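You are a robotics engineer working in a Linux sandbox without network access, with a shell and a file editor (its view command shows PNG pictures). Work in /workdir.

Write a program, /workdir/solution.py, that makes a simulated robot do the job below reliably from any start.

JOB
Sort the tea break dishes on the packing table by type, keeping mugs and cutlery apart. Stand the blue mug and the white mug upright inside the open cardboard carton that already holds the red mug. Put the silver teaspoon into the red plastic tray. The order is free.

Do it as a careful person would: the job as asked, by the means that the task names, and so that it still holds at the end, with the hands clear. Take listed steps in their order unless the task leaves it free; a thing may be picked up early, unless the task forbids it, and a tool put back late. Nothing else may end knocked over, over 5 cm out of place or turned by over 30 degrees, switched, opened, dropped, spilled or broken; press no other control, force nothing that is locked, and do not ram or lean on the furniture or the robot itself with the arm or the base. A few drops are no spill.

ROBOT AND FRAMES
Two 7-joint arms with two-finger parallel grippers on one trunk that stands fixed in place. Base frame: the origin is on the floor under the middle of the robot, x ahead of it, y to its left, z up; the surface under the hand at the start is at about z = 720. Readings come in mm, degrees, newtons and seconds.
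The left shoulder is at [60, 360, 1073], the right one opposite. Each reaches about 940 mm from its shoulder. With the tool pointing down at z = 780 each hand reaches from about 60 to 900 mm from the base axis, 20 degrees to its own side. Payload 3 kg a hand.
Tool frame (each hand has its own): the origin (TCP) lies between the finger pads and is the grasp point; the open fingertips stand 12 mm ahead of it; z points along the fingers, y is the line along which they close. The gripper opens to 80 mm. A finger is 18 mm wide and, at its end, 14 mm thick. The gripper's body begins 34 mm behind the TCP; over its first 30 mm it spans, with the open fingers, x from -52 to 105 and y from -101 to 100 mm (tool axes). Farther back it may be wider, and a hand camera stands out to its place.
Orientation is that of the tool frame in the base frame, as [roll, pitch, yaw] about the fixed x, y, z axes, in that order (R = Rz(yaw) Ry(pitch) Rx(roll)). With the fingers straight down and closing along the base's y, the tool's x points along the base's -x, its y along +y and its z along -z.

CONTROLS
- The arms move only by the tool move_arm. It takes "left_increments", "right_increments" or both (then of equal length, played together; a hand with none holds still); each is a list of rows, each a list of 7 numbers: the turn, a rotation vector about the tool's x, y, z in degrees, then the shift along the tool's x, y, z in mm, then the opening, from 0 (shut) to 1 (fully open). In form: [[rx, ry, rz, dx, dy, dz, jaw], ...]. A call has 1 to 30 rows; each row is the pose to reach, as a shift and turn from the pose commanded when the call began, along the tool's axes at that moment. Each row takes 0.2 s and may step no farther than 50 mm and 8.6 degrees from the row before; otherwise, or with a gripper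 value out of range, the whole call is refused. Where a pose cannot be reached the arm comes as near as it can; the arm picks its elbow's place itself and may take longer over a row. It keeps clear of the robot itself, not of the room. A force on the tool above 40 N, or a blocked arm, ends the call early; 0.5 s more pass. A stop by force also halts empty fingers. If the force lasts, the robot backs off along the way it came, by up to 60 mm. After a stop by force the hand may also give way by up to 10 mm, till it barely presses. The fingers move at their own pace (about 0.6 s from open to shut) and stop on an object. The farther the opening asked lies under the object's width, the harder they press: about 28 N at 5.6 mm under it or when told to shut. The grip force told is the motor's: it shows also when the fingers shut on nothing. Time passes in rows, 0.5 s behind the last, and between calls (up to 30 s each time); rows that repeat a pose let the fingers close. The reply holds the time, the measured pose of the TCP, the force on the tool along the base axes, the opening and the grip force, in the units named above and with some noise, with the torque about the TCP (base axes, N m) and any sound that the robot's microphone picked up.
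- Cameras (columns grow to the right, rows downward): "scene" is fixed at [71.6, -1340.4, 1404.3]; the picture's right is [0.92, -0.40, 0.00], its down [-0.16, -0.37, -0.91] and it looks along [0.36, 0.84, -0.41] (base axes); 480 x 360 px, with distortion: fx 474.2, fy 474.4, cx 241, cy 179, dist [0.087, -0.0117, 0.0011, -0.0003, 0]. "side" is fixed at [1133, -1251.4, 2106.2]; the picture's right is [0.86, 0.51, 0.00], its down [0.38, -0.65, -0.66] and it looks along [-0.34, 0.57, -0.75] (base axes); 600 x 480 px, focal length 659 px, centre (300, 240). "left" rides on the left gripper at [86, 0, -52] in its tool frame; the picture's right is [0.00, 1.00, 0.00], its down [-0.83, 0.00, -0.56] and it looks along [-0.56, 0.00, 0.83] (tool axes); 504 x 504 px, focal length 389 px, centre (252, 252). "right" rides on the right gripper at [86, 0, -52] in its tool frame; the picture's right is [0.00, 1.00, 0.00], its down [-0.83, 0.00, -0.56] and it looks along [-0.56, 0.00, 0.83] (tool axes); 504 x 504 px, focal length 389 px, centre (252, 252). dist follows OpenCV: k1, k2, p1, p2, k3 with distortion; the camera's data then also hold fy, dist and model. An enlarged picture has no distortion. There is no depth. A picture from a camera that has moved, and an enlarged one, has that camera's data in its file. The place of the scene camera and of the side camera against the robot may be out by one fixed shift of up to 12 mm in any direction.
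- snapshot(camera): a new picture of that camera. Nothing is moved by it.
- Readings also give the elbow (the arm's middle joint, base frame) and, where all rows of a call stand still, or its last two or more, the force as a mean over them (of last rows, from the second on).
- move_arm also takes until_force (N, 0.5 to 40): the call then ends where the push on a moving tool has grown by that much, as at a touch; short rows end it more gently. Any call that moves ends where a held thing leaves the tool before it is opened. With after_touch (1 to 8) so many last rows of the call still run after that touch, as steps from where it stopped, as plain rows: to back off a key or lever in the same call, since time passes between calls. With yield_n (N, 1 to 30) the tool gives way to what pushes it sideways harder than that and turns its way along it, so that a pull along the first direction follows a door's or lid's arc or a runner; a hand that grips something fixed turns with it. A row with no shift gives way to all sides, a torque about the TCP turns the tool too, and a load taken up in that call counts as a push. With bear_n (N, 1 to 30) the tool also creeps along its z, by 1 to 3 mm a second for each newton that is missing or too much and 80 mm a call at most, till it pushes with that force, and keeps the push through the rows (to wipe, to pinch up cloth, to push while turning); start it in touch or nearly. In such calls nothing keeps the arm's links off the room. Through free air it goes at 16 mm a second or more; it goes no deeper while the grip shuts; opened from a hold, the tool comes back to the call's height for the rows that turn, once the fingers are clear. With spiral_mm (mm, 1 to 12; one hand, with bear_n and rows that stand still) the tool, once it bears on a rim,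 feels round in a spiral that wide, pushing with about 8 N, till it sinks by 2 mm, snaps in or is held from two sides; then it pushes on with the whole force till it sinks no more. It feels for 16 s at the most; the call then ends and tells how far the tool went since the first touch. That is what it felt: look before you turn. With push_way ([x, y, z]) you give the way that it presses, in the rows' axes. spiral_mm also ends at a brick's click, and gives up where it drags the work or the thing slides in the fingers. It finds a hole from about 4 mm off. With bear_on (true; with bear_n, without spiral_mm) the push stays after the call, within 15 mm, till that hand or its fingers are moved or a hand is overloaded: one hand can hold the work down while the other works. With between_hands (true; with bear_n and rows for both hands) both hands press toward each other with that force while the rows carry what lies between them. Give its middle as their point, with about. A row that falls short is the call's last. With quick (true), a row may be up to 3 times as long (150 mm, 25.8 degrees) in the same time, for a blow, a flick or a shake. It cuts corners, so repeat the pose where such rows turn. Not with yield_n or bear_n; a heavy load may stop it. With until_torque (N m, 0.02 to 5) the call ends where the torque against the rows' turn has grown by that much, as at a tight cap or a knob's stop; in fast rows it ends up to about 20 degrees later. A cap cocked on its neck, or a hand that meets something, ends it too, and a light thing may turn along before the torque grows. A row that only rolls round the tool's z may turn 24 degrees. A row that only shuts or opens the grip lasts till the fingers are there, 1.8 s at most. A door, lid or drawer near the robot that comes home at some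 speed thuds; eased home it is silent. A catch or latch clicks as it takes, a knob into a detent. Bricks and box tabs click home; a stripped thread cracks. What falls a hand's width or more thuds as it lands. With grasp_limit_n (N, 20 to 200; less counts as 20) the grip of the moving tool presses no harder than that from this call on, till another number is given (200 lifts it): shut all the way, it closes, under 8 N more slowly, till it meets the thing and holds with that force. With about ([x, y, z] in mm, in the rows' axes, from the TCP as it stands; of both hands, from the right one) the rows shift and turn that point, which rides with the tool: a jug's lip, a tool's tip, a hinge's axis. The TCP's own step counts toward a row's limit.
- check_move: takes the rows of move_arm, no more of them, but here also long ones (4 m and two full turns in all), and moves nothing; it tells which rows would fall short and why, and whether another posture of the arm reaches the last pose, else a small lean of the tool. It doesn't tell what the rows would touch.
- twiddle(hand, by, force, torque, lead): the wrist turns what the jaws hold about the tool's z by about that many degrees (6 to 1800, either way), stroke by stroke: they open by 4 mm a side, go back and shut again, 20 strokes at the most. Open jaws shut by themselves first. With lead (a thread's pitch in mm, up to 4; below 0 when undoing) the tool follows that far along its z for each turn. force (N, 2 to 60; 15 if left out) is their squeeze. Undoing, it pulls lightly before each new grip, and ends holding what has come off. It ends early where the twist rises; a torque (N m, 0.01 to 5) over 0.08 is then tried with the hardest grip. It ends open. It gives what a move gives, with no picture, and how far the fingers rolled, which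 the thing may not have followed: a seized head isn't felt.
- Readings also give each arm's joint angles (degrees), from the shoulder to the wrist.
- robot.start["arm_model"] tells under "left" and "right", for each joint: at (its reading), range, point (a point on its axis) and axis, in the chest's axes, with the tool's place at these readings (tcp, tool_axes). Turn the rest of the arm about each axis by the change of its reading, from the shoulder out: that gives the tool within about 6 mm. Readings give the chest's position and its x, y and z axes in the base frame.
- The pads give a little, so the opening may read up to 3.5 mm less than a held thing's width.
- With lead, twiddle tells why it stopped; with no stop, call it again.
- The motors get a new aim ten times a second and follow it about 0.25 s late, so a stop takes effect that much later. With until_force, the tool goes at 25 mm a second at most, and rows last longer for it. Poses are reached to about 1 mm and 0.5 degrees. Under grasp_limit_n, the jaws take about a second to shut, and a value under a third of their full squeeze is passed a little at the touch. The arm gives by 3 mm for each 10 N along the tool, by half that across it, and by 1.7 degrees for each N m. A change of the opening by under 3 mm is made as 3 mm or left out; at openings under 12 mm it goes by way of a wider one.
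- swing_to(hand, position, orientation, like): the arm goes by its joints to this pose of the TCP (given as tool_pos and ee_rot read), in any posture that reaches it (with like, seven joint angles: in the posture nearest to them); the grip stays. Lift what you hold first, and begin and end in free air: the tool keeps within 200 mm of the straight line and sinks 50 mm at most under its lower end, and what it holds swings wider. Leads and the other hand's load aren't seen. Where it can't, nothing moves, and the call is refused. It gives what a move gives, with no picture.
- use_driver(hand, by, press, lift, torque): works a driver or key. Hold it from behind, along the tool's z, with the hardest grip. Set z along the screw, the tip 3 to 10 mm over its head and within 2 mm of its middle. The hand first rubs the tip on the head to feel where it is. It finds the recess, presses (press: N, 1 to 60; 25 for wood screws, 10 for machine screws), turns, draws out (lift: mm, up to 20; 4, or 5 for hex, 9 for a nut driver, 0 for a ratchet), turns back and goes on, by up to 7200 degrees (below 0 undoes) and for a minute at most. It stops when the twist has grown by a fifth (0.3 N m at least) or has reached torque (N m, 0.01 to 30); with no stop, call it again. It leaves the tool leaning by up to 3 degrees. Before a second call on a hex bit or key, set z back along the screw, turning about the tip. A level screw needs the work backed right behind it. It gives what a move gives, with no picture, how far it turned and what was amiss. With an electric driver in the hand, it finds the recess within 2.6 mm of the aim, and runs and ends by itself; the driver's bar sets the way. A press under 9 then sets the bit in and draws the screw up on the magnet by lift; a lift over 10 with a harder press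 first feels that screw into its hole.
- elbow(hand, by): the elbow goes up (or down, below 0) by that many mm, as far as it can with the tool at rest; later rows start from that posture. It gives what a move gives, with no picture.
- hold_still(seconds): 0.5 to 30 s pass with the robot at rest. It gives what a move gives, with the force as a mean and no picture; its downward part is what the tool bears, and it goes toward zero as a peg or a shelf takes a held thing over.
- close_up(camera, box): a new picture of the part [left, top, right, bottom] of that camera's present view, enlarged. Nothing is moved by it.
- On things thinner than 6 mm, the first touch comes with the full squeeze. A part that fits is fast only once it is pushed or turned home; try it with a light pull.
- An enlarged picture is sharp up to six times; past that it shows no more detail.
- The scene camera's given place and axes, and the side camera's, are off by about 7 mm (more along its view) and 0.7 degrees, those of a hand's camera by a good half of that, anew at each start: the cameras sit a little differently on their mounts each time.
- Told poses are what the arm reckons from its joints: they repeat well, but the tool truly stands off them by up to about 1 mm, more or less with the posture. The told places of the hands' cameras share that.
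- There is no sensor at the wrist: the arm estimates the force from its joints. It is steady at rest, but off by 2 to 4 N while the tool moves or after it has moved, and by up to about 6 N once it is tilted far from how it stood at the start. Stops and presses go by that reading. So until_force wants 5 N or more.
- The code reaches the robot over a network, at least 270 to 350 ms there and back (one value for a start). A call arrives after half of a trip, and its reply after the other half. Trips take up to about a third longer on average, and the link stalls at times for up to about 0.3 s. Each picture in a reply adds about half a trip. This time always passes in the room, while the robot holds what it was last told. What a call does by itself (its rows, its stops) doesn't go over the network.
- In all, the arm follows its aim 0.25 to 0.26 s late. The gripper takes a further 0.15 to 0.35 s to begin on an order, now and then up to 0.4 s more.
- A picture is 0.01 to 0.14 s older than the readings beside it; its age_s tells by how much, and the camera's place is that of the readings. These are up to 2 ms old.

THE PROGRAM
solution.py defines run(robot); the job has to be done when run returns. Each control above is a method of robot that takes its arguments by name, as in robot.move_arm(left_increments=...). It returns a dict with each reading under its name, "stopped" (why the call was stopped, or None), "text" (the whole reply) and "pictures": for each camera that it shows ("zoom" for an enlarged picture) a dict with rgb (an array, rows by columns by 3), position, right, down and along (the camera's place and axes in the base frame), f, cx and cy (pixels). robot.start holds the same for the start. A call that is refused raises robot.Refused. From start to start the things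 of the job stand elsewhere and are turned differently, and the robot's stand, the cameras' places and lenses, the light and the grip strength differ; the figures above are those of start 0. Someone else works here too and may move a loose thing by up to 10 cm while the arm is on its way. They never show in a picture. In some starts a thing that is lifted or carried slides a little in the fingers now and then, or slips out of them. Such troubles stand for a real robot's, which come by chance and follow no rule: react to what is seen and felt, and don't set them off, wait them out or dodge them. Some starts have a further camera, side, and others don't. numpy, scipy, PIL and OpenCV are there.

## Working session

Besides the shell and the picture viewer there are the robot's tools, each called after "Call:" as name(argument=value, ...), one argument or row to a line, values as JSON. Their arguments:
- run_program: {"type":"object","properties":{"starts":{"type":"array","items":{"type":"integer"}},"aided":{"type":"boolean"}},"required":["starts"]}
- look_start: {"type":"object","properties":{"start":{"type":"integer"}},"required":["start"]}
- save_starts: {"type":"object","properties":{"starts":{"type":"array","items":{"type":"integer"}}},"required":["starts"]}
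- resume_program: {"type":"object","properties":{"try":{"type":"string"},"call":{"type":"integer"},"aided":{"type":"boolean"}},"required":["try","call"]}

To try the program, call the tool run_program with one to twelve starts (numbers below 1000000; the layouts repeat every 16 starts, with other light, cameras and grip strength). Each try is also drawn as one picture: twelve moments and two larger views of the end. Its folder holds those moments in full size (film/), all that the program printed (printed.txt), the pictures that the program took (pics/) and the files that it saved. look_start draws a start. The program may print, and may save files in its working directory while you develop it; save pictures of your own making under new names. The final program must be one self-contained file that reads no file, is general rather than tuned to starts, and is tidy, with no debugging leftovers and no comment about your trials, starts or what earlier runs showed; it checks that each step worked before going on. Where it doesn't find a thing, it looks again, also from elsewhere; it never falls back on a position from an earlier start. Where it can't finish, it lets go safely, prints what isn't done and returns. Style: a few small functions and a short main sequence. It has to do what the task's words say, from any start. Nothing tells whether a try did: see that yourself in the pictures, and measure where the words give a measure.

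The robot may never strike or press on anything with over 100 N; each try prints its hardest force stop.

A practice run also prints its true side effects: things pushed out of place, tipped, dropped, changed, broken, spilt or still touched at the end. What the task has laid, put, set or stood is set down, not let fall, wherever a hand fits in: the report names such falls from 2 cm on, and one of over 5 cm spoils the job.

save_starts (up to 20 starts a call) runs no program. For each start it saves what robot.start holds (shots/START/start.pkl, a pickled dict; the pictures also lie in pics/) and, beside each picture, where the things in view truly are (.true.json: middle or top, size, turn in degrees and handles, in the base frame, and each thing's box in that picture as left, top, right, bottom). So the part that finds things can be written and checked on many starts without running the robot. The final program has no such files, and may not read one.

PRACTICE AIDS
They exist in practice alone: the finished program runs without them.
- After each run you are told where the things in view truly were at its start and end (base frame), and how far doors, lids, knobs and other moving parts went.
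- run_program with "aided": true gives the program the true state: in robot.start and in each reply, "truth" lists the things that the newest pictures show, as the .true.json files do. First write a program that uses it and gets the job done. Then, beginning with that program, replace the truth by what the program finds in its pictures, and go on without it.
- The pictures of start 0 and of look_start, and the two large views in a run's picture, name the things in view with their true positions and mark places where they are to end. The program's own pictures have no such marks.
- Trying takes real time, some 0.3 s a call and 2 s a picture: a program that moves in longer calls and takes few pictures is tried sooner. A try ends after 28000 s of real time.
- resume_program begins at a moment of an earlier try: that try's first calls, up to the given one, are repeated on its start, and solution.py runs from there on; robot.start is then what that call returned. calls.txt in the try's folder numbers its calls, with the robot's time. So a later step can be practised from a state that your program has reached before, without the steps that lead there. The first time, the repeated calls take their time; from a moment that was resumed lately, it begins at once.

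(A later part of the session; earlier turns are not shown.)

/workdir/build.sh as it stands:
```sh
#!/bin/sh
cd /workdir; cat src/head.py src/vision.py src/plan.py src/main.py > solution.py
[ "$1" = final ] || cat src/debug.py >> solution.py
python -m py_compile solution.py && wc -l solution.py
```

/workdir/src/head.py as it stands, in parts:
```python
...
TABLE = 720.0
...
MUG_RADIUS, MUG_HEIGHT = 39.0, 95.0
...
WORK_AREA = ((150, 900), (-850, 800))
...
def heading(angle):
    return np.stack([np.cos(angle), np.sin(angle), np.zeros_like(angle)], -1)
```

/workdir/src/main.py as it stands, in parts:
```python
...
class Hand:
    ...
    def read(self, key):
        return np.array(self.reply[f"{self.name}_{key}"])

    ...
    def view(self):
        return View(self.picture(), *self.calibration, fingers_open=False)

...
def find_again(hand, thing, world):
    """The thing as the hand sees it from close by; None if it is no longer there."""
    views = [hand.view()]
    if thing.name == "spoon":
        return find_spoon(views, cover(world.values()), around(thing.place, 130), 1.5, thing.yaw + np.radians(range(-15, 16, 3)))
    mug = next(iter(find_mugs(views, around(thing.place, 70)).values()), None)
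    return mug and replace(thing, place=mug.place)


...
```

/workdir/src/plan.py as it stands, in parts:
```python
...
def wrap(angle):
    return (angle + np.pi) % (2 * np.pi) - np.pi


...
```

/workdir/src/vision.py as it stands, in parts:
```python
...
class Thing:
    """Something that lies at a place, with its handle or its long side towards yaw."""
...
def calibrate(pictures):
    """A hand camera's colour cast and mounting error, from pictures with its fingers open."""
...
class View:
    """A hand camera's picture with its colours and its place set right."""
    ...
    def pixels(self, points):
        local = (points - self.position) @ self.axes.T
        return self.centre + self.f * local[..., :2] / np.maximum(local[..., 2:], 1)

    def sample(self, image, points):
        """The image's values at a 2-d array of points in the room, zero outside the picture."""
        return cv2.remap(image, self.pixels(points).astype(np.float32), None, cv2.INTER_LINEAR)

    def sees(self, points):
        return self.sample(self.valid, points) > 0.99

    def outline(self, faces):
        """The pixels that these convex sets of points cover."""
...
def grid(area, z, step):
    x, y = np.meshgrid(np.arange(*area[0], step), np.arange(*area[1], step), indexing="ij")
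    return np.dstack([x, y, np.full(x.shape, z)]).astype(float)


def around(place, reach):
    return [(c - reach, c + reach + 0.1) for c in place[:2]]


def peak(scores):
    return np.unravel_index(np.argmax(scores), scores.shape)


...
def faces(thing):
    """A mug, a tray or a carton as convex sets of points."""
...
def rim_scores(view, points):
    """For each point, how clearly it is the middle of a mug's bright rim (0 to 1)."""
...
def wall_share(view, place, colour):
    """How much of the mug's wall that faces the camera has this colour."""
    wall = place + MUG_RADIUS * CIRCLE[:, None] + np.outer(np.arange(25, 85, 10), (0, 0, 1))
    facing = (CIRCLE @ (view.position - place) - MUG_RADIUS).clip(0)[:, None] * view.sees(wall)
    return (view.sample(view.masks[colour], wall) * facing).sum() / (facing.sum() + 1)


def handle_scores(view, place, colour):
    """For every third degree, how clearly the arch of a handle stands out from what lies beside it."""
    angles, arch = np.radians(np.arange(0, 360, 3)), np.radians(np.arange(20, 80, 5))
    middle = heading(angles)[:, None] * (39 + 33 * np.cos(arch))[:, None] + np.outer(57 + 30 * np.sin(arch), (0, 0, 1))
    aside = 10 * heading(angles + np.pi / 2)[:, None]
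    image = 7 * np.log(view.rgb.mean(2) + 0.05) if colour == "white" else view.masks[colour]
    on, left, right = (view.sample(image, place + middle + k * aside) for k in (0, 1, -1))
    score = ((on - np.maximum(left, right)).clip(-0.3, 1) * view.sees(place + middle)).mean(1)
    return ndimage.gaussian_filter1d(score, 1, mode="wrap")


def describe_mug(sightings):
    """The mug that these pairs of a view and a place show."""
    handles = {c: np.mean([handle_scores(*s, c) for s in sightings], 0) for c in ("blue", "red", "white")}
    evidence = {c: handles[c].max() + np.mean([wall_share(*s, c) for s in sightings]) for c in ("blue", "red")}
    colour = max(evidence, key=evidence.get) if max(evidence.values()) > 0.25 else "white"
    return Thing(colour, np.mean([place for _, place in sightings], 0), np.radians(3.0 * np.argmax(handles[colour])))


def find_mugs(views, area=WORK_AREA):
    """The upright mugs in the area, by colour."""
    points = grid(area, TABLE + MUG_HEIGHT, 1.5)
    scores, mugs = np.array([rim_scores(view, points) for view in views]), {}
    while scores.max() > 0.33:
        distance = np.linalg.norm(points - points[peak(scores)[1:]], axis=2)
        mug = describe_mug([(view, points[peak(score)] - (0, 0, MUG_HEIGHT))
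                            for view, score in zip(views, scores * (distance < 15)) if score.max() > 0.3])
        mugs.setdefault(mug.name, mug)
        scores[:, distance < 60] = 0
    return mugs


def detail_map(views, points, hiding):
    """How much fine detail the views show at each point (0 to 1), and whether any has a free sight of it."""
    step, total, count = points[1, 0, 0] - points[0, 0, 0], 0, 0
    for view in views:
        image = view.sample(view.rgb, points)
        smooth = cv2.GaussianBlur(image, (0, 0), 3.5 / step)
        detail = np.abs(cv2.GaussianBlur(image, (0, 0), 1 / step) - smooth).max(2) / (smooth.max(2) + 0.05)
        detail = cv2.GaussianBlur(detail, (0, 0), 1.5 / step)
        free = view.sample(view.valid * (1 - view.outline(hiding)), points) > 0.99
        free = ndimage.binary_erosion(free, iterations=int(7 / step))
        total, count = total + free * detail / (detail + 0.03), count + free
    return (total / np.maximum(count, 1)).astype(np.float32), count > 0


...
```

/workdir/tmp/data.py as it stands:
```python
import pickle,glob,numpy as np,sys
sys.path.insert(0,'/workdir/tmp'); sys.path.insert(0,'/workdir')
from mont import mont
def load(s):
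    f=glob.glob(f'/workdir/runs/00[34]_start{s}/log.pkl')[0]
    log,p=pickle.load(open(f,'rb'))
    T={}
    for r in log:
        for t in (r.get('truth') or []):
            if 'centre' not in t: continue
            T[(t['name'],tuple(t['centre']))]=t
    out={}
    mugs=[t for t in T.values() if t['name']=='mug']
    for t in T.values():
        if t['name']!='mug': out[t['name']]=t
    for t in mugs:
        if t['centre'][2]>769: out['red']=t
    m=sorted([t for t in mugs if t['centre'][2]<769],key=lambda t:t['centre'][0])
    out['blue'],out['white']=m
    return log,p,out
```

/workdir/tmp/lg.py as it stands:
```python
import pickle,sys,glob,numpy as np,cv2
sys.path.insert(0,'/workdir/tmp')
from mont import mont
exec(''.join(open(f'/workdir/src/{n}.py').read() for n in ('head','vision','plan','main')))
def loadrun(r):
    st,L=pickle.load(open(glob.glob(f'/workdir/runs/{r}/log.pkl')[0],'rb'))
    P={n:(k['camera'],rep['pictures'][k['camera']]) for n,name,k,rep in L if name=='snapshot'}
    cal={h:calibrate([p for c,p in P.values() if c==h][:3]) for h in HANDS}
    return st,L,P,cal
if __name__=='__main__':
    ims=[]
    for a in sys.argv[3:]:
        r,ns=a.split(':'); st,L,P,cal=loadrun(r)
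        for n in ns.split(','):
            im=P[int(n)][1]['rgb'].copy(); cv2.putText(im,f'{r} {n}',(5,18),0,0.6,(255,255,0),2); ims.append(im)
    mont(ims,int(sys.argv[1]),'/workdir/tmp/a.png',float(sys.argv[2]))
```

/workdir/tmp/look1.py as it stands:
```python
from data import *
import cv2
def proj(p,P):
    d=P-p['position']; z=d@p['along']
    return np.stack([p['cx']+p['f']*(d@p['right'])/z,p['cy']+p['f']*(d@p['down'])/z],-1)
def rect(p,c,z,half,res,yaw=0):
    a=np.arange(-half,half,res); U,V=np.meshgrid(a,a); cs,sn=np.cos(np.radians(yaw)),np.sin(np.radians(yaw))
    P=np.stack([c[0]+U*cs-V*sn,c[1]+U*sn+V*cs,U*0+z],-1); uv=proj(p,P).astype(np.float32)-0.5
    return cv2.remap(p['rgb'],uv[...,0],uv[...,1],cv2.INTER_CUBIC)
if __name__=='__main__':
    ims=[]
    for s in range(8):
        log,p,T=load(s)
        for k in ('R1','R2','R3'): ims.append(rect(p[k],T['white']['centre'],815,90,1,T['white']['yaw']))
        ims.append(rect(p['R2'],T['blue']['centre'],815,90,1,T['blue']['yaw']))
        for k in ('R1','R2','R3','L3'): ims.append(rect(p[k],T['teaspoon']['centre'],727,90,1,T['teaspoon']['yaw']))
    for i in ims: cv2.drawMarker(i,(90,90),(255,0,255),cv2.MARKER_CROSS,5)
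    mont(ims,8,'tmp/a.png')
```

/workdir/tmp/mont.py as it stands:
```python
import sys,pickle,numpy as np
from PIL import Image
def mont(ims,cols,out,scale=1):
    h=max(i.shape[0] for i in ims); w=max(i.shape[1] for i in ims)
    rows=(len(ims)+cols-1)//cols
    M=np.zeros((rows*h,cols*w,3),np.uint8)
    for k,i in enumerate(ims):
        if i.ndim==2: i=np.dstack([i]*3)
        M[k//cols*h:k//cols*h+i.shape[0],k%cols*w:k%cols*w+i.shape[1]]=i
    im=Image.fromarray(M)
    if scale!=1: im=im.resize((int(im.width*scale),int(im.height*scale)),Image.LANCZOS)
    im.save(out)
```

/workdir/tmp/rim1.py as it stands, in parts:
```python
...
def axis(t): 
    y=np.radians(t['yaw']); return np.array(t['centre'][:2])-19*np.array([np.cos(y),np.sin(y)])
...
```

```bash
cd /workdir; cat > tmp/t10.py <<'E'
from lg import *
ims=[]
for r,ns,pl in (('007_start9',(22,24),(390,-10)),('007_start9',(56,78,80),(546,58)),('007_start12',(22,24),(392,-286))):
    st,L,P,cal=loadrun(r)
    for n in ns:
        c,p=P[n]; v=View(p,*cal[c],fingers_open=False)
        out=[]
        for z in (811,813,815,817,819):
            pts=grid(around(pl,70),z,1.5); sc=rim_scores(v,pts); out.append((z,round(float(sc.max()),2),pts[peak(sc)][:2].tolist()))
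        print(r,n,out)
        pts=grid(around(pl,60),815,0.4); ims.append(np.clip(v.sample(v.rgb,pts)*190,0,255).astype(np.uint8))
        cc=out[2][2]
        for R in (34,39): cv2.circle(ims[-1],(int((cc[1]-pl[1]+60)/.4),int((cc[0]-pl[0]+60)/.4)),int(R/.4),(255,0,0),1)
mont(ims,4,'tmp/a.png',1.3)
E
python tmp/t10.py
```

```text
007_start9 22 [(811, 0.54, [392.0, -8.0]), (813, 0.63, [390.5, -9.5]), (815, 0.64, [390.5, -9.5]), (817, 0.61, [389.0, -11.0]), (819, 0.56, [389.0, -11.0])]
007_start9 24 [(811, 0.37, [390.5, -8.0]), (813, 0.39, [390.5, -8.0]), (815, 0.37, [389.0, -9.5]), (817, 0.35, [389.0, -9.5]), (819, 0.26, [387.5, -11.0])]
007_start9 56 [(811, 0.31, [546.5, 57.0]), (813, 0.32, [546.5, 57.0]), (815, 0.36, [546.5, 57.0]), (817, 0.42, [546.5, 57.0]), (819, 0.48, [546.5, 57.0])]
007_start9 78 [(811, 0.29, [546.5, 57.0]), (813, 0.31, [546.5, 57.0]), (815, 0.36, [546.5, 57.0]), (817, 0.42, [546.5, 57.0]), (819, 0.47, [546.5, 57.0])]
007_start9 80 [(811, 0.27, [545.0, 57.0]), (813, 0.27, [545.0, 57.0]), (815, 0.26, [546.5, 57.0]), (817, 0.25, [548.0, 55.5]), (819, 0.25, [549.5, 55.5])]
007_start12 22 [(811, 0.45, [392.5, -287.0]), (813, 0.55, [392.5, -285.5]), (815, 0.61, [392.5, -285.5]), (817, 0.59, [392.5, -284.0]), (819, 0.5, [391.0, -284.0])]
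007_start12 24 [(811, 0.33, [392.5, -287.0]), (813, 0.3, [392.5, -285.5]), (815, 0.29, [392.5, -285.5]), (817, 0.26, [392.5, -284.0]), (819, 0.21, [392.5, -282.5])]
```

View /workdir/tmp/a.png

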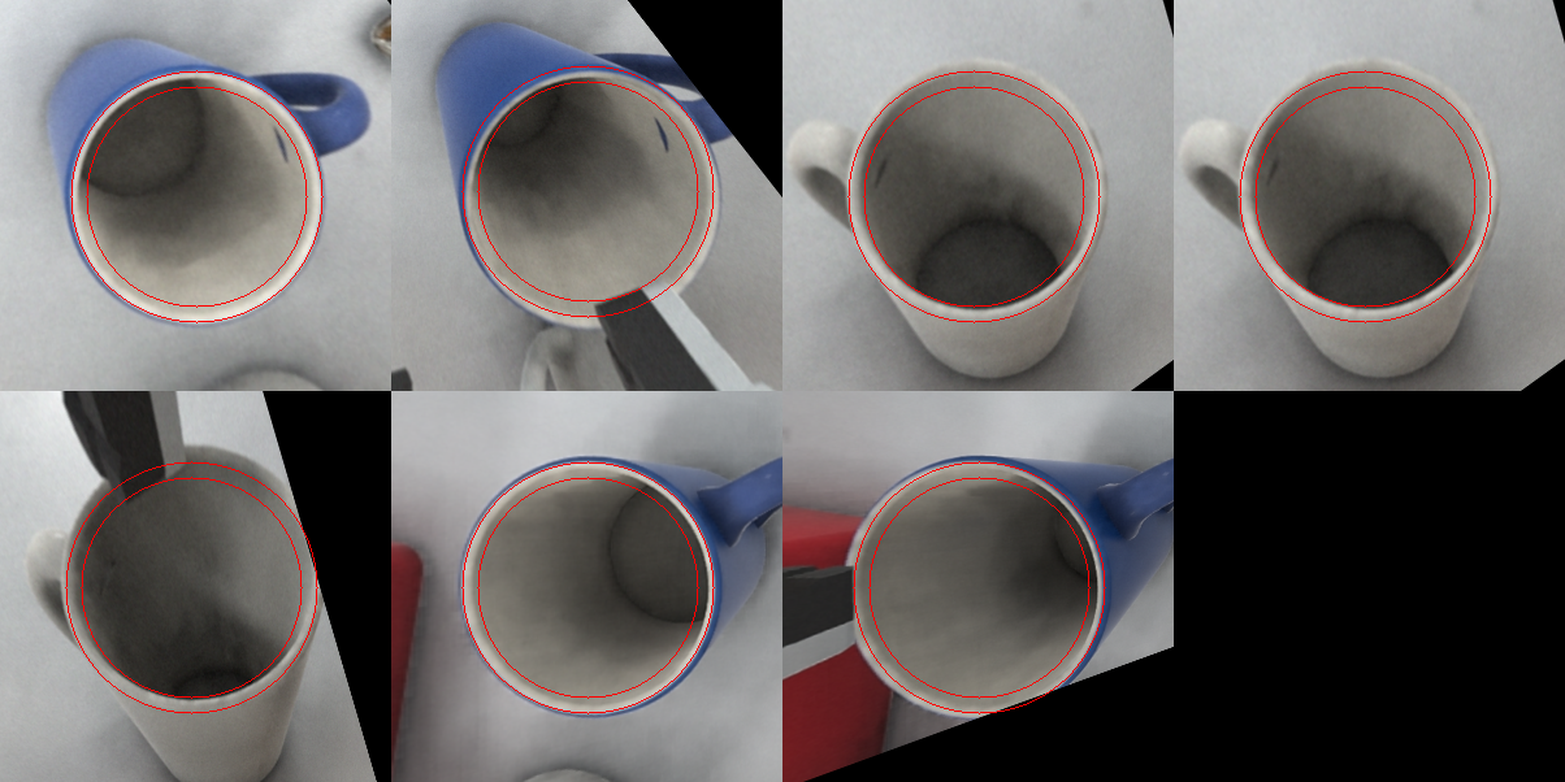

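```bash
cd /workdir; cat > tmp/t11.py <<'E'
from lg import *
import data
from rim1 import axis
def rs(view, points,ri,ro,sg):
    step = points[1, 0, 0] - points[0, 0, 0]
    light = np.log(view.sample(view.rgb, points).mean(2) + 0.05)
    slopes = np.array([ndimage.gaussian_filter(light, 1.2 / step, order=o) / step for o in ((1, 0), (0, 1))])
    slopes *= ndimage.binary_erosion(view.sees(points), iterations=3) / (np.hypot(*slopes) + 0.01)
    offsets = np.mgrid[-30:31, -30:31] * step
    radius = np.hypot(*offsets) + 1e-6
    ring = np.exp(-(radius - ri) ** 2 / 2/sg**2) - np.exp(-(radius - ro) ** 2 / 2/sg**2)
    kernels = offsets / radius * ring / np.abs(ring).sum()
    return sum(cv2.filter2D(s, -1, k, borderType=cv2.BORDER_CONSTANT) for s, k in zip(slopes, kernels))
C=[]
for r,ns,pl in (('007_start9',(22,24),(390,-10)),('007_start9',(56,80),(546,58)),('007_start12',(22,24),(392,-286))):
    st,L,P,cal=loadrun(r)
    for n in ns:
        c,p=P[n]; C.append((View(p,*cal[c],fingers_open=False),pl))
S=[]
for s in range(16):
    log,p,T=data.load(s); V=[]
    for h in 'LR':
        ps=[p[h+k] for k in '123']; w,e=calibrate(ps); V+=[View(q,w,e) for q in ps]
    S.append((V,[axis(T[k]) for k in ('blue','white','red')]))
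print(T['blue'],T['white'])
for ri,ro,sg in ((34,39,1),(35,40,1),(35.5,40.5,1),(35,41,1),(36,41,1),(35,40,1.4)):
    print(ri,ro,sg,'close',[round(float(rs(v,grid(around(pl,70),815,1.5),ri,ro,sg).max()),2) for v,pl in C],end=' ')
    A=[];F=[]
    for V,pl in S:
        pts=grid(WORK_AREA,815,1.5); sc=np.max([rs(v,pts,ri,ro,sg) for v in V],0)
        d=[np.linalg.norm(pts[...,:2]-q,axis=2) for q in pl]
        A.append([sc[x<15].max() for x in d]); F.append(sc[np.min(d,0)>60].max())
    print('survey min',np.round(np.min(A,0),2),'mean',np.round(np.mean(A,0),2),'false',np.round(max(F),2))
E
python tmp/t11.py
```

```text
Traceback (most recent call last):
  File "/workdir/tmp/t11.py", line 24, in <module>
    S.append((V,[axis(T[k]) for k in ('blue','white','red')]))
                      ~^^^
KeyError: 'red'
```

```bash
cd /workdir; sed -i "s/S.append((V,\[axis(T\[k\]) for k in ('blue','white','red')\]))/S.append((V,[axis(T[k]) for k in ('blue','white')]+[np.array(T['wide carton']['centre'][:2])+(66,113)]))/" tmp/t11.py; python tmp/t11.py
```

```text
{'name': 'mug', 'centre': [352.0, -89.0, 767.0], 'size': [116.0, 78.0, 95.0], 'yaw': -75.0, 'tilt': 0, 'foot_top_z': [720.0, 815.0], 'handles': [[365.0, -141.0, 775.0]]} {'name': 'mug', 'centre': [539.0, 5.0, 767.0], 'size': [116.0, 78.0, 95.0], 'yaw': -47.0, 'tilt': 0, 'foot_top_z': [720.0, 815.0], 'handles': [[576.0, -34.0, 775.0]]}
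34 39 1 close [0.64, 0.37, 0.36, 0.26, 0.61, 0.29] survey min [0.58 0.51 0.78] mean [0.65 0.6  0.83] false 0.22
35 40 1 close [0.53, 0.34, 0.52, 0.25, 0.52, 0.24] survey min [0.36 0.71 0.85] mean [0.49 0.77 0.89] false 0.23
35.5 40.5 1 close [0.39, 0.3, 0.56, 0.25, 0.41, 0.23] survey min [0.23 0.73 0.8 ] mean [0.36 0.79 0.86] false 0.23
35 41 1 close [0.31, 0.26, 0.54, 0.25, 0.37, 0.21] survey min [0.23 0.72 0.76] mean [0.35 0.77 0.86] false 0.23
36 41 1 close [0.24, 0.25, 0.58, 0.25, 0.3, 0.22] survey min [0.19 0.7  0.68] mean [0.31 0.76 0.78] false 0.23
35 40 1.4 close [0.47, 0.3, 0.48, 0.24, 0.48, 0.22] survey min [0.33 0.68 0.78] mean [0.44 0.73 0.86] false 0.22
```

```bash
cd /workdir; cat > tmp/t12.py <<'E'
from lg import *
for r,ns,pl in (('007_start9',(22,24),(390,-10)),('007_start9',(56,80,102),(546,58)),('007_start12',(22,24,46),(392,-286))):
    st,L,P,cal=loadrun(r)
    for n in ns:
        c,p=P[n]; v=View(p,*cal[c],fingers_open=False)
        out=[]
        for step in (1.5,):
          sc=np.array([rim_scores(v,grid(around(pl,110),z,step)) for z in (811,815,819)]); pts=grid(around(pl,110),815,step)
          d=np.linalg.norm(pts[...,:2]-pl,axis=2)
          print(r,n,step,[round(float(sc[:,(d>=a)&(d<b)].max()),2) for a,b in ((0,5),(5,10),(10,15),(15,30),(30,70))],peak(sc)[0],pts[peak(sc)[1:]][:2]-pl)
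E
python tmp/t12.py
```

```text
007_start9 22 1.5 [0.61, 0.23, 0.11, 0.13, 0.13] 1 [-0.5 -0.5]
007_start9 24 1.5 [0.4, 0.18, 0.07, 0.1, 0.09] 1 [-0.5  1. ]
007_start9 56 1.5 [0.49, 0.18, 0.16, 0.09, 0.08] 2 [ 1.  -0.5]
007_start9 80 1.5 [0.27, 0.23, 0.1, 0.12, 0.1] 0 [-2. -2.]
007_start9 102 1.5 [0.26, 0.2, 0.11, 0.11, 0.1] 0 [-2. -2.]
007_start12 22 1.5 [0.58, 0.2, 0.09, 0.08, 0.12] 1 [1. 1.]
007_start12 24 1.5 [0.32, 0.13, 0.08, 0.1, 0.09] 0 [ 1.  -0.5]
007_start12 46 1.5 [0.32, 0.13, 0.08, 0.1, 0.1] 0 [ 1.  -0.5]
```

```bash
cd /workdir; cat > tmp/t13.py <<'E'
from lg import *
st,L,P,cal=loadrun('007_start9')
ims=[]
for n in (6,8,10,40,42,44):
    c,p=P[n]; v=View(p,*cal[c]); pl=np.array([637,590,720.])
    u=v.pixels(pl+(0,0,70)).astype(int); a,b=max(u[1]-60,0),max(u[0]-60,0)
    crop=lambda im: cv2.resize(im[a:a+120,b:b+120],None,fx=2.5,fy=2.5,interpolation=cv2.INTER_NEAREST)
    ims.append((crop(p['rgb']),crop((v.masks['red']*255).astype(np.uint8))))
    h=handle_scores(v,pl,'red'); print(n,h.argmax()*3,h.max().round(2),h[90].round(2))
mont([i[0] for i in ims]+[i[1] for i in ims],6,'tmp/a.png')
E
python tmp/t13.py
```

```text
6 0 0.0 -0.0
8 222 0.05 -0.0
10 222 0.06 0.05
40 0 0.0 -0.01
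42 228 0.05 -0.0
44 219 0.05 0.01
```

View /workdir/tmp/a.png

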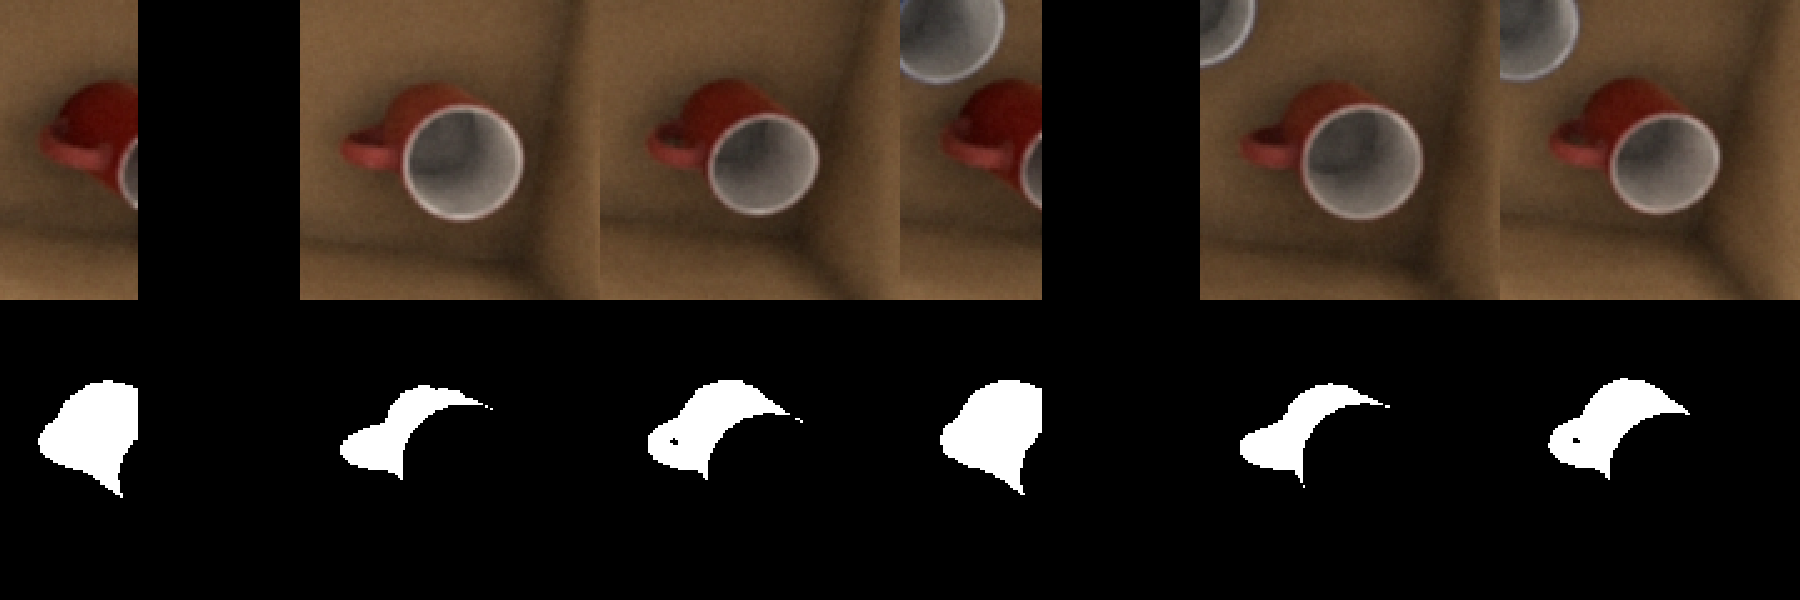

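```bash
cd /workdir; python - <<'E'
s=open('src/vision.py').read()
a=s.index("def handle_scores"); b=s.index("def find_mugs")
s=s[:a]+'''def handle_scores(view, place, colour):
    """For every third degree, how an arch there stands out from what lies beside it, and how much of it shows the colour."""
    angles, arch = np.radians(np.arange(0, 360, 3)), np.radians(np.arange(20, 80, 5))
    points = place + heading(angles)[:, None] * (39 + 33 * np.cos(arch))[:, None] + np.outer(57 + 30 * np.sin(arch), (0, 0, 1))
    aside = 10 * heading(angles + np.pi / 2)[:, None]
    image = 7 * np.log(view.rgb.mean(2) + 0.05) if colour == "white" else view.masks[colour]
    on, left, right = (view.sample(image, points + k * aside) for k in (0, 1, -1))
    ridge = (on - np.maximum(left, right)).clip(-0.3, 1) * view.sees(points)
    beside_body = view.sample(view.valid * (1 - view.outline(faces(Thing(colour, place, 0))[:1])), points)
    tint = (on - 0.5) * beside_body * (colour != "white")
    return ndimage.gaussian_filter1d(np.mean([ridge, tint], 2), 1, mode="wrap")


def describe_mug(sightings):
    """The mug that these pairs of a view and a place show."""
    handles = {c: np.mean([handle_scores(*s, c) for s in sightings], 0) for c in ("blue", "red", "white")}
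    evidence = {c: handles[c][0].max() + np.mean([wall_share(*s, c) for s in sightings]) for c in ("blue", "red")}
    colour = max(evidence, key=evidence.get) if max(evidence.values()) > 0.25 else "white"
    return Thing(colour, np.mean([place for _, place in sightings], 0), np.radians(3.0 * handles[colour].sum(0).argmax()))


'''+s[b:]
s=s.replace("def detail_map(",'''def find_rim(view, mug):
    """The mug as a close view shows it, within a hand's width of where it was; None if it is not there."""
    planes = [grid(around(mug.place, 110), TABLE + MUG_HEIGHT + lift, 1.5) for lift in (-4, 0, 4)]
    scores = np.array([rim_scores(view, points) for points in planes])
    return replace(mug, place=np.r_[planes[0][peak(scores)[1:]][:2], TABLE]) if scores.max() > 0.19 else None


def detail_map(''')
s=s.replace('''def find_mugs(views, area=WORK_AREA):
    """The upright mugs in the area, by colour."""
    points = grid(area,''','''def find_mugs(views):
    """The upright mugs, by colour."""
    points = grid(WORK_AREA,''')
open('src/vision.py','w').write(s)
s=open('src/main.py').read()
s=s.replace('''    mug = next(iter(find_mugs(views, around(thing.place, 70)).values()), None)
    return mug and replace(thing, place=mug.place)
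''','''    return find_rim(views[0], thing)
''')
open('src/main.py','w').write(s)
E
cat > tmp/t14.py <<'E'
from lg import *
import data
from rim1 import axis
for s in range(16):
    log,p,T=data.load(s); V=[]
    for h in 'LR':
        ps=[p[h+k] for k in '123']; w,e=calibrate(ps); V+=[View(q,w,e) for q in ps]
    M=find_mugs(V); T['red']={'yaw':-90}
    print(s,{k:round(np.degrees(wrap(m.yaw-np.radians(T[k]['yaw'])))) for k,m in M.items()},end='; ')
st,L,P,cal=loadrun('007_start9'); ns=list(P)
for k in (0,8):
    print({k:round(np.degrees(m.yaw)) for k,m in find_mugs([View(P[n][1],*cal[P[n][0]]) for n in ns[k:k+6]]).items()})
E
python tmp/t14.py; ./build.sh
```

```text
0 {'red': 0, 'white': 0, 'blue': 0}; 1 {'red': 0, 'blue': 0, 'white': 0}; 2 {'red': 0, 'blue': 1, 'white': 0}; 3 {'red': 0, 'blue': 1, 'white': -2}; 4 {'red': 0, 'white': 0, 'blue': -1}; 5 {'red': 0, 'blue': 0, 'white': 1}; 6 {'red': 0, 'blue': -1, 'white': 0}; 7 {'red': 0, 'blue': 0, 'white': 0}; 8 {'red': 0, 'blue': 1, 'white': -1}; 9 {'red': 0, 'blue': -1, 'white': 0}; 10 {'red': 0, 'blue': 0, 'white': 3}; 11 {'red': 0, 'blue': -1, 'white': 0}; 12 {'red': 0, 'white': 1, 'blue': 0}; 13 {'red': 0, 'blue': 0, 'white': -1}; 14 {'red': 0, 'blue': 0, 'white': 0}; 15 {'red': 0, 'blue': 0, 'white': -1}; {'red': 270, 'blue': 108, 'white': 246}
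{'red': 270, 'blue': 129, 'white': 246}
790 solution.py
```

Call:
run_program(
  starts=[9,12,0,13],
)

```text
start 9: the program ran to its end; ended at 360 s after 148 calls; force stops 0; side effects: teaspoon tipped; picture: runs/008_start9/film.png
truly, at the start (base frame, mm): mug middle [384.0, 8.0, 767.0], turned 109.0 degrees; open carton top [570.0, 481.0, 724.0], turned -98.0 degrees; mug middle [538.0, 41.0, 767.0], turned -114.0 degrees; teaspoon middle [350.0, 171.0, 727.0], turned -90.0 degrees; reject tray top [548.0, -452.0, 724.0], turned -34.0 degrees; wide carton second end flap middle [533.0, 220.0, 941.0], turned to 135.3 degrees (shut 0.0, open 120.0); wide carton first long flap middle [383.0, 507.0, 957.0], turned to 120.1 degrees (shut 0.0, open 120.0); shallow carton first long flap middle [780.0, -180.0, 897.0], turned to 160.6 degrees (shut 0.0, open 120.0); wide carton middle [570.0, 481.0, 805.0], turned -98.0 degrees; wide carton second long flap middle [791.0, 450.0, 904.0], turned to 170.7 degrees (shut 0.0, open 120.0); reject tray middle [548.0, -452.0, 755.0], turned -34.0 degrees; mug middle [636.0, 575.0, 771.0], turned -90.0 degrees
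truly, at the end (base frame, mm): mug middle [527.0, 527.0, 771.0], turned 127.0 degrees; open carton top [570.0, 481.0, 724.0], turned -98.0 degrees; mug middle [573.0, 379.0, 771.0], turned 2.0 degrees; teaspoon middle [552.0, -443.0, 732.0], turned -78.0 degrees; reject tray top [550.0, -452.0, 724.0], turned -34.0 degrees; wide carton first long flap middle [383.0, 507.0, 957.0], turned to 120.2 degrees (shut 0.0, open 120.0)
truly, parts that move: wide carton second end flap turns from 0 (shut) to 120 (open) degrees: 135.3 at the start, 135.3 to 135.3 on the way, 135.3 at the end; wide carton first long flap turns from 0 (shut) to 120 (open) degrees: 120.1 at the start, 120.1 to 120.2 on the way, 120.2 at the end; shallow carton first long flap turns from 0 (shut) to 120 (open) degrees: 160.6 at the start, 160.6 to 160.6 on the way, 160.6 at the end; wide carton second long flap turns from 0 (shut) to 120 (open) degrees: 170.7 at the start, 170.7 to 170.8 on the way, 170.8 at the end; wide carton first end flap turns from 0 (shut) to 120 (open) degrees: 135.3 at the start, 135.3 to 135.3 on the way, 135.3 at the end; shallow carton second end flap turns from 0 (shut) to 120 (open) degrees: 150.4 at the start, 150.4 to 150.4 on the way, 150.4 at the end
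Not done: []

start 12: the program ran to its end; ended at 328 s after 144 calls; force stops 0; side effects: none; picture: runs/008_start12/film.png
truly, at the start (base frame, mm): mug middle [383.0, -269.0, 767.0], turned 120.0 degrees; open carton top [570.0, 212.0, 724.0], turned -98.0 degrees; mug middle [529.0, -323.0, 767.0], turned 107.0 degrees; teaspoon middle [357.0, -123.0, 727.0], turned -39.0 degrees; reject tray top [494.0, -522.0, 724.0], turned 81.0 degrees; wide carton second end flap middle [533.0, -49.0, 941.0], turned to 135.3 degrees (shut 0.0, open 120.0); wide carton first long flap middle [383.0, 238.0, 957.0], turned to 120.1 degrees (shut 0.0, open 120.0); reject tray middle [494.0, -522.0, 755.0], turned 81.0 degrees; shallow carton first long flap middle [780.0, -449.0, 897.0], turned to 160.6 degrees (shut 0.0, open 120.0); wide carton middle [570.0, 212.0, 805.0], turned -98.0 degrees
truly, at the end (base frame, mm): mug middle [587.0, 185.0, 771.0], turned 138.0 degrees; open carton top [570.0, 212.0, 724.0], turned -98.0 degrees; mug middle [507.0, 103.0, 771.0], turned -127.0 degrees; teaspoon middle [357.0, -123.0, 727.0], turned -39.0 degrees; reject tray top [494.0, -522.0, 724.0], turned 81.0 degrees
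truly, parts that move: wide carton second end flap turns from 0 (shut) to 120 (open) degrees: 135.3 at the start, 135.3 to 135.3 on the way, 135.3 at the end; wide carton first long flap turns from 0 (shut) to 120 (open) degrees: 120.1 at the start, 120.1 to 120.2 on the way, 120.2 at the end; shallow carton first long flap turns from 0 (shut) to 120 (open) degrees: 160.6 at the start, 160.6 to 160.6 on the way, 160.6 at the end; wide carton first end flap turns from 0 (shut) to 120 (open) degrees: 135.3 at the start, 135.3 to 135.3 on the way, 135.3 at the end; wide carton second long flap turns from 0 (shut) to 120 (open) degrees: 170.7 at the start, 170.7 to 170.8 on the way, 170.8 at the end
Not done: ['spoon']

start 0: the program ran to its end; ended at 344 s after 149 calls; force stops 0; side effects: none; picture: runs/008_start0/film.png
truly, at the start (base frame, mm): mug middle [392.0, -235.0, 767.0], turned -36.0 degrees; open carton top [570.0, 308.0, 724.0], turned -98.0 degrees; mug middle [615.0, -240.0, 767.0], turned -27.0 degrees; teaspoon middle [562.0, 6.0, 727.0], turned 45.0 degrees; reject tray top [563.0, -469.0, 724.0], turned 57.0 degrees; wide carton second end flap middle [533.0, 47.0, 941.0], turned to 135.3 degrees (shut 0.0, open 120.0); wide carton second long flap middle [791.0, 277.0, 904.0], turned to 170.7 degrees (shut 0.0, open 120.0); wide carton middle [570.0, 308.0, 805.0], turned -98.0 degrees; shallow carton first long flap middle [780.0, -353.0, 897.0], turned to 160.6 degrees (shut 0.0, open 120.0); wide carton first long flap middle [383.0, 334.0, 957.0], turned to 120.1 degrees (shut 0.0, open 120.0); mug middle [636.0, 402.0, 771.0], turned -90.0 degrees; reject tray middle [563.0, -469.0, 755.0], turned 57.0 degrees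; wide carton first end flap middle [607.0, 569.0, 941.0], turned to 135.3 degrees (shut 0.0, open 120.0)
truly, at the end (base frame, mm): mug middle [564.0, 326.0, 771.0], turned 115.0 degrees; open carton top [570.0, 308.0, 724.0], turned -98.0 degrees; mug middle [606.0, 195.0, 771.0], turned -33.0 degrees; teaspoon middle [562.0, 6.0, 727.0], turned 45.0 degrees; reject tray top [563.0, -469.0, 724.0], turned 57.0 degrees; wide carton first long flap middle [383.0, 334.0, 957.0], turned to 120.2 degrees (shut 0.0, open 120.0)
truly, parts that move: wide carton second end flap turns from 0 (shut) to 120 (open) degrees: 135.3 at the start, 135.3 to 135.3 on the way, 135.3 at the end; wide carton second long flap turns from 0 (shut) to 120 (open) degrees: 170.7 at the start, 170.7 to 170.8 on the way, 170.8 at the end; shallow carton first long flap turns from 0 (shut) to 120 (open) degrees: 160.6 at the start, 160.6 to 160.6 on the way, 160.6 at the end; wide carton first long flap turns from 0 (shut) to 120 (open) degrees: 120.1 at the start, 120.1 to 120.2 on the way, 120.2 at the end; wide carton first end flap turns from 0 (shut) to 120 (open) degrees: 135.3 at the start, 135.3 to 135.3 on the way, 135.3 at the end
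Not done: ['spoon']

start 13: the program ran to its end; ended at 347 s after 150 calls; force stops 0; side effects: none; picture: runs/008_start13/film.png
truly, at the start (base frame, mm): mug middle [327.0, -315.0, 767.0], turned -90.0 degrees; open carton top [520.0, 142.0, 724.0], turned -98.0 degrees; mug middle [549.0, -191.0, 767.0], turned 7.0 degrees; teaspoon middle [431.0, -269.0, 727.0], turned 99.0 degrees; reject tray top [422.0, -545.0, 724.0], turned -154.0 degrees; wide carton second end flap middle [483.0, -119.0, 941.0], turned to 135.3 degrees (shut 0.0, open 120.0); reject tray middle [422.0, -545.0, 755.0], turned -154.0 degrees; wide carton first long flap middle [333.0, 168.0, 957.0], turned to 120.1 degrees (shut 0.0, open 120.0); wide carton middle [520.0, 142.0, 805.0], turned -98.0 degrees; wide carton second long flap middle [741.0, 111.0, 904.0], turned to 170.7 degrees (shut 0.0, open 120.0); shallow carton first long flap middle [730.0, -519.0, 897.0], turned to 160.6 degrees (shut 0.0, open 120.0); mug middle [586.0, 236.0, 771.0], turned -90.0 degrees
truly, at the end (base frame, mm): mug middle [515.0, 126.0, 771.0], turned -108.0 degrees; open carton top [520.0, 142.0, 724.0], turned -98.0 degrees; mug middle [454.0, 25.0, 771.0], turned 120.0 degrees; teaspoon middle [431.0, -269.0, 727.0], turned 99.0 degrees; reject tray top [422.0, -545.0, 724.0], turned -154.0 degrees
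truly, parts that move: wide carton second end flap turns from 0 (shut) to 120 (open) degrees: 135.3 at the start, 135.3 to 135.3 on the way, 135.3 at the end; wide carton first long flap turns from 0 (shut) to 120 (open) degrees: 120.1 at the start, 120.1 to 120.2 on the way, 120.2 at the end; wide carton second long flap turns from 0 (shut) to 120 (open) degrees: 170.7 at the start, 170.7 to 170.8 on the way, 170.8 at the end; shallow carton first long flap turns from 0 (shut) to 120 (open) degrees: 160.6 at the start, 160.6 to 160.6 on the way, 160.6 at the end; wide carton first end flap turns from 0 (shut) to 120 (open) degrees: 135.3 at the start, 135.3 to 135.3 on the way, 135.3 at the end; shallow carton first end flap turns from 0 (shut) to 120 (open) degrees: 150.4 at the start, 150.4 to 150.4 on the way, 150.4 at the end
Not done: ['spoon']
```

```bash
cd /workdir; tail -42 runs/008_start9/trace.txt | head -26 | cut -c1-200; for s in 12 0 13; do echo == $s; grep -E "^  (plan|find_again|pick)|stopped|short" runs/008_start$s/trace.txt | cut -c1-170; grep -B2 find_again runs/008_start$s/trace.txt | grep snap | tr '\n' ' '; done
```

```text
116 swing r 283.8 [328.2, 87.4, 1140.6] w 40.0 0.0 F [-0.7, -1.0, -0.3] 
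117 move_ r 286.6 [328.9, 86.0, 871.1] w 40.0 0.1 F [-0.8, -0.7, 0.9] 
118 snap right
  find_spoon -> spoon[332, 114]@84 (0s)
  find_again -> spoon[332, 114]@84 (2s)
119 move_ r 289.7 [332.1, 112.3, 793.1] w 40.0 0.0 F [-1.2, -1.5, 0.7] 
120 snap right
  find_spoon -> spoon[330, 102]@84 (0s)
  find_again -> spoon[330, 102]@84 (1s)
121 move_ r 291.5 [329.2, 101.6, 793.3] w 40.0 0.1 F [-0.6, 1.2, 0.6] 
122 move_ r 295.6 [330.6, 111.7, 734.1] w 40.0 0.1 F [-1.4, -2.0, 1.8] 
123 move_ r 297.4 [330.7, 111.7, 734.0] w 4.8 42.2 F [-1.2, -2.2, 0.8] 
124 move_ r 300.4 [329.7, 101.5, 792.2] w 4.8 41.2 F [0.5, -0.6, -1.8] 
125 move_ r 305.0 [326.9, 87.3, 1139.9] w 4.8 41.8 F [-0.2, -0.4, -3.3] 
  pick_up -> True (70s)
126 move_ r 309.9 [515.4, -355.8, 1141.7] w 4.8 41.6 F [-2.7, 0.3, -0.1] 
127 move_ r 313.4 [552.2, -444.2, 937.8] w 4.8 42.1 F [-0.9, -0.8, 1.0] 
128 move_ r 316.3 [552.6, -444.0, 798.0] w 4.8 41.6 F [-1.9, -0.3, -0.9] 
129 move_ r 321.2 [551.4, -444.8, 738.2] w 4.8 42.1 F [0.0, 0.0, 0.7] 
130 move_ r 322.6 [552.8, -444.8, 737.8] w 4.8 41.9 F [-1.0, -0.8, 0.0] stopped in row 3 (right hand): the force on the tool changed by as much as was asked; the commanded pose now lies on the row's l
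131 move_ r 324.5 [552.8, -444.8, 737.8] w 39.8 0.0 F [-1.1, -0.7, 0.4] 
132 move_ r 327.0 [551.6, -444.8, 797.7] w 39.8 0.1 F [-2.1, -0.7, -1.9] 
133 move_ r 330.4 [550.9, -446.1, 1140.1] w 39.8 0.1 F [-0.9, -0.2, -0.1] 
  set_down -> None (49s)
134 swing r 333.6 [329.4, -600.7, 1300.8] w 39.8 0.1 F [-0.5, -0.2, -0.1] 
135 move_ l 337.7 [429.2, 100.6, 1398.8] w 80.0 0.0 F [0.0, 1.6, -0.1] 
== 12
  plan_move -> left cost 13 pick [356, -284, 797, 270, 0, 0] hov [356, -284, 937, 270, 0, 0] place [569, 159, 801, 292, 0, 0] (4s)
  find_again -> blue[392, -285]@120 (1s)
  find_again -> blue[394, -287]@120 (1s)
  pick_up -> True (52s)
33 move_ l 78.2 [568.0, 159.1, 802.2] w 4.2 40.6 F [0.5, 1.6, -2.6] stopped in row 20 (left hand): the force on the tool changed by as much as was asked; the commanded po
  plan_move -> right cost 54 pick [563, -365, 797, 408, 0, 0] hov [563, -365, 937, 408, 0, 0] place [522, 152, 801, 532, 0, 0] (3s)
  find_again -> white[535, -344]@108 (1s)
  find_again -> white[534, -343]@108 (1s)
  pick_up -> True (50s)
66 move_ r 156.7 [521.9, 152.1, 813.9] w 5.7 41.5 F [0.7, -1.0, -2.1] stopped in row 18 (right hand): the force on the tool changed by as much as was asked; the commanded
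  plan_move -> right cost 79 pick [356, -120, 734, 318, 10, 0] hov [374, -222, 872, 318, 10, 0] place [490, -516, 738, 306, 10, 0] (2s)
  find_again -> None (1s)
  pick_up -> False (25s)
  plan_move -> right cost 82 pick [341, -107, 734, 138, 10, 0] hov [283, -91, 872, 138, 10, 0] place [501, -531, 738, 126, 10, 0] (2s)
  find_again -> None (1s)
  pick_up -> False (26s)
  plan_move -> right cost 80 pick [356, -120, 734, 318, 10, 0] hov [374, -222, 872, 318, 10, 0] place [490, -516, 738, 306, 10, 0] (2s)
  find_again -> None (1s)
  pick_up -> False (24s)
22 snap left 24 snap left 55 snap right 57 snap right 88 snap right 108 snap right 128 snap right == 0
  plan_move -> left cost 11 pick [342, -201, 797, 594, 0, 0] hov [342, -201, 937, 594, 0, 0] place [584, 277, 801, 742, 0, 0] (4s)
  find_again -> blue[379, -224]@-36 (1s)
  find_again -> None (1s)
  pick_up -> False (32s)
  plan_move -> left cost 12 pick [372, -247, 797, 594, 0, 0] hov [372, -247, 937, 594, 0, 0] place [584, 278, 801, 742, 0, 0] (3s)
  find_again -> blue[411, -273]@-36 (1s)
  find_again -> blue[410, -272]@-36 (1s)
  pick_up -> True (73s)
55 move_ l 134.2 [583.4, 277.5, 802.6] w 5.7 28.6 F [-1.9, 0.2, -2.3] stopped in row 20 (left hand): the force on the tool changed by as much as was asked; the commanded 
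  plan_move -> left cost 34 pick [560, -213, 797, 603, 0, 0] hov [540, -178, 937, 603, 0, 0] place [564, 226, 801, 592, 0, 0] (3s)
  find_again -> white[600, -230]@-27 (1s)
  find_again -> white[601, -229]@-27 (1s)
  pick_up -> True (54s)
89 move_ l 218.0 [564.2, 226.2, 802.0] w 5.7 27.7 F [-0.6, 0.0, -2.1] stopped in row 3 (left hand): the force on the tool changed by as much as was asked; the commanded p
  plan_move -> right cost 109 pick [530, -12, 735, 222, 20, 0] hov [421, -86, 866, 222, 20, 0] place [558, -476, 739, 102, 20, 0] (1s)
  find_again -> None (1s)
  pick_up -> False (25s)
  plan_move -> right cost 146 pick [542, -2, 735, 408, -20, 0] hov [490, -73, 866, 408, -20, 0] place [551, -444, 739, 462, -20, 0] (1s)
  find_again -> spoon[556, 1]@-135 (1s)
  find_again -> spoon[544, -9]@-132 (1s)
  pick_up -> False (27s)
22 snap left 24 snap left 44 snap left 46 snap left 77 snap left 79 snap left 111 snap right 131 snap right 133 snap right == 13
  plan_move -> left cost 30 pick [358, -314, 797, 240, 0, 0] hov [358, -314, 937, 240, 0, 0] place [542, 114, 801, 217, 0, 0] (2s)
  find_again -> blue[327, -297]@-90 (1s)
  find_again -> blue[325, -299]@-90 (1s)
  pick_up -> True (49s)
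34 move_ l 84.2 [541.6, 114.8, 802.0] w 5.8 23.4 F [0.5, 0.8, -3.1] stopped in row 3 (left hand): the force on the tool changed by as much as was asked; the commanded pos
  plan_move -> right cost 97 pick [497, -208, 805, 111, -40, 0] hov [530, -292, 913, 111, -40, 0] place [491, -10, 809, 232, -40, 0] (1s)
  find_again -> white[533, -207]@6 (1s)
  find_again -> white[532, -198]@6 (1s)
  pick_up -> True (46s)
68 move_ r 164.5 [491.3, -10.0, 811.0] w 6.5 24.1 F [-0.4, 0.1, -3.8] stopped in row 2 (right hand): the force on the tool changed by as much as was asked; the commanded 
  plan_move -> right cost 61 pick [437, -289, 734, 282, 10, 0] hov [442, -313, 872, 282, 10, 0] place [413, -541, 738, 341, 10, 0] (2s)
  find_again -> None (1s)
  pick_up -> False (25s)
  plan_move -> right cost 68 pick [435, -287, 734, 276, 10, 0] hov [437, -311, 872, 276, 10, 0] place [412, -541, 738, 341, 10, 0] (2s)
  find_again -> spoon[432, -269]@-81 (1s)
  find_again -> None (1s)
  pick_up -> False (29s)
  plan_move -> right cost 68 pick [435, -287, 734, 276, 10, 0] hov [437, -311, 872, 276, 10, 0] place [413, -541, 738, 341, 10, 0] (1s)
  find_again -> spoon[432, -269]@-81 (1s)
  find_again -> None (1s)
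  pick_up -> False (28s)
22 snap left 24 snap left 56 snap right 58 snap right 90 snap right 110 snap right 112 snap right 132 snap right 134 snap right 
```

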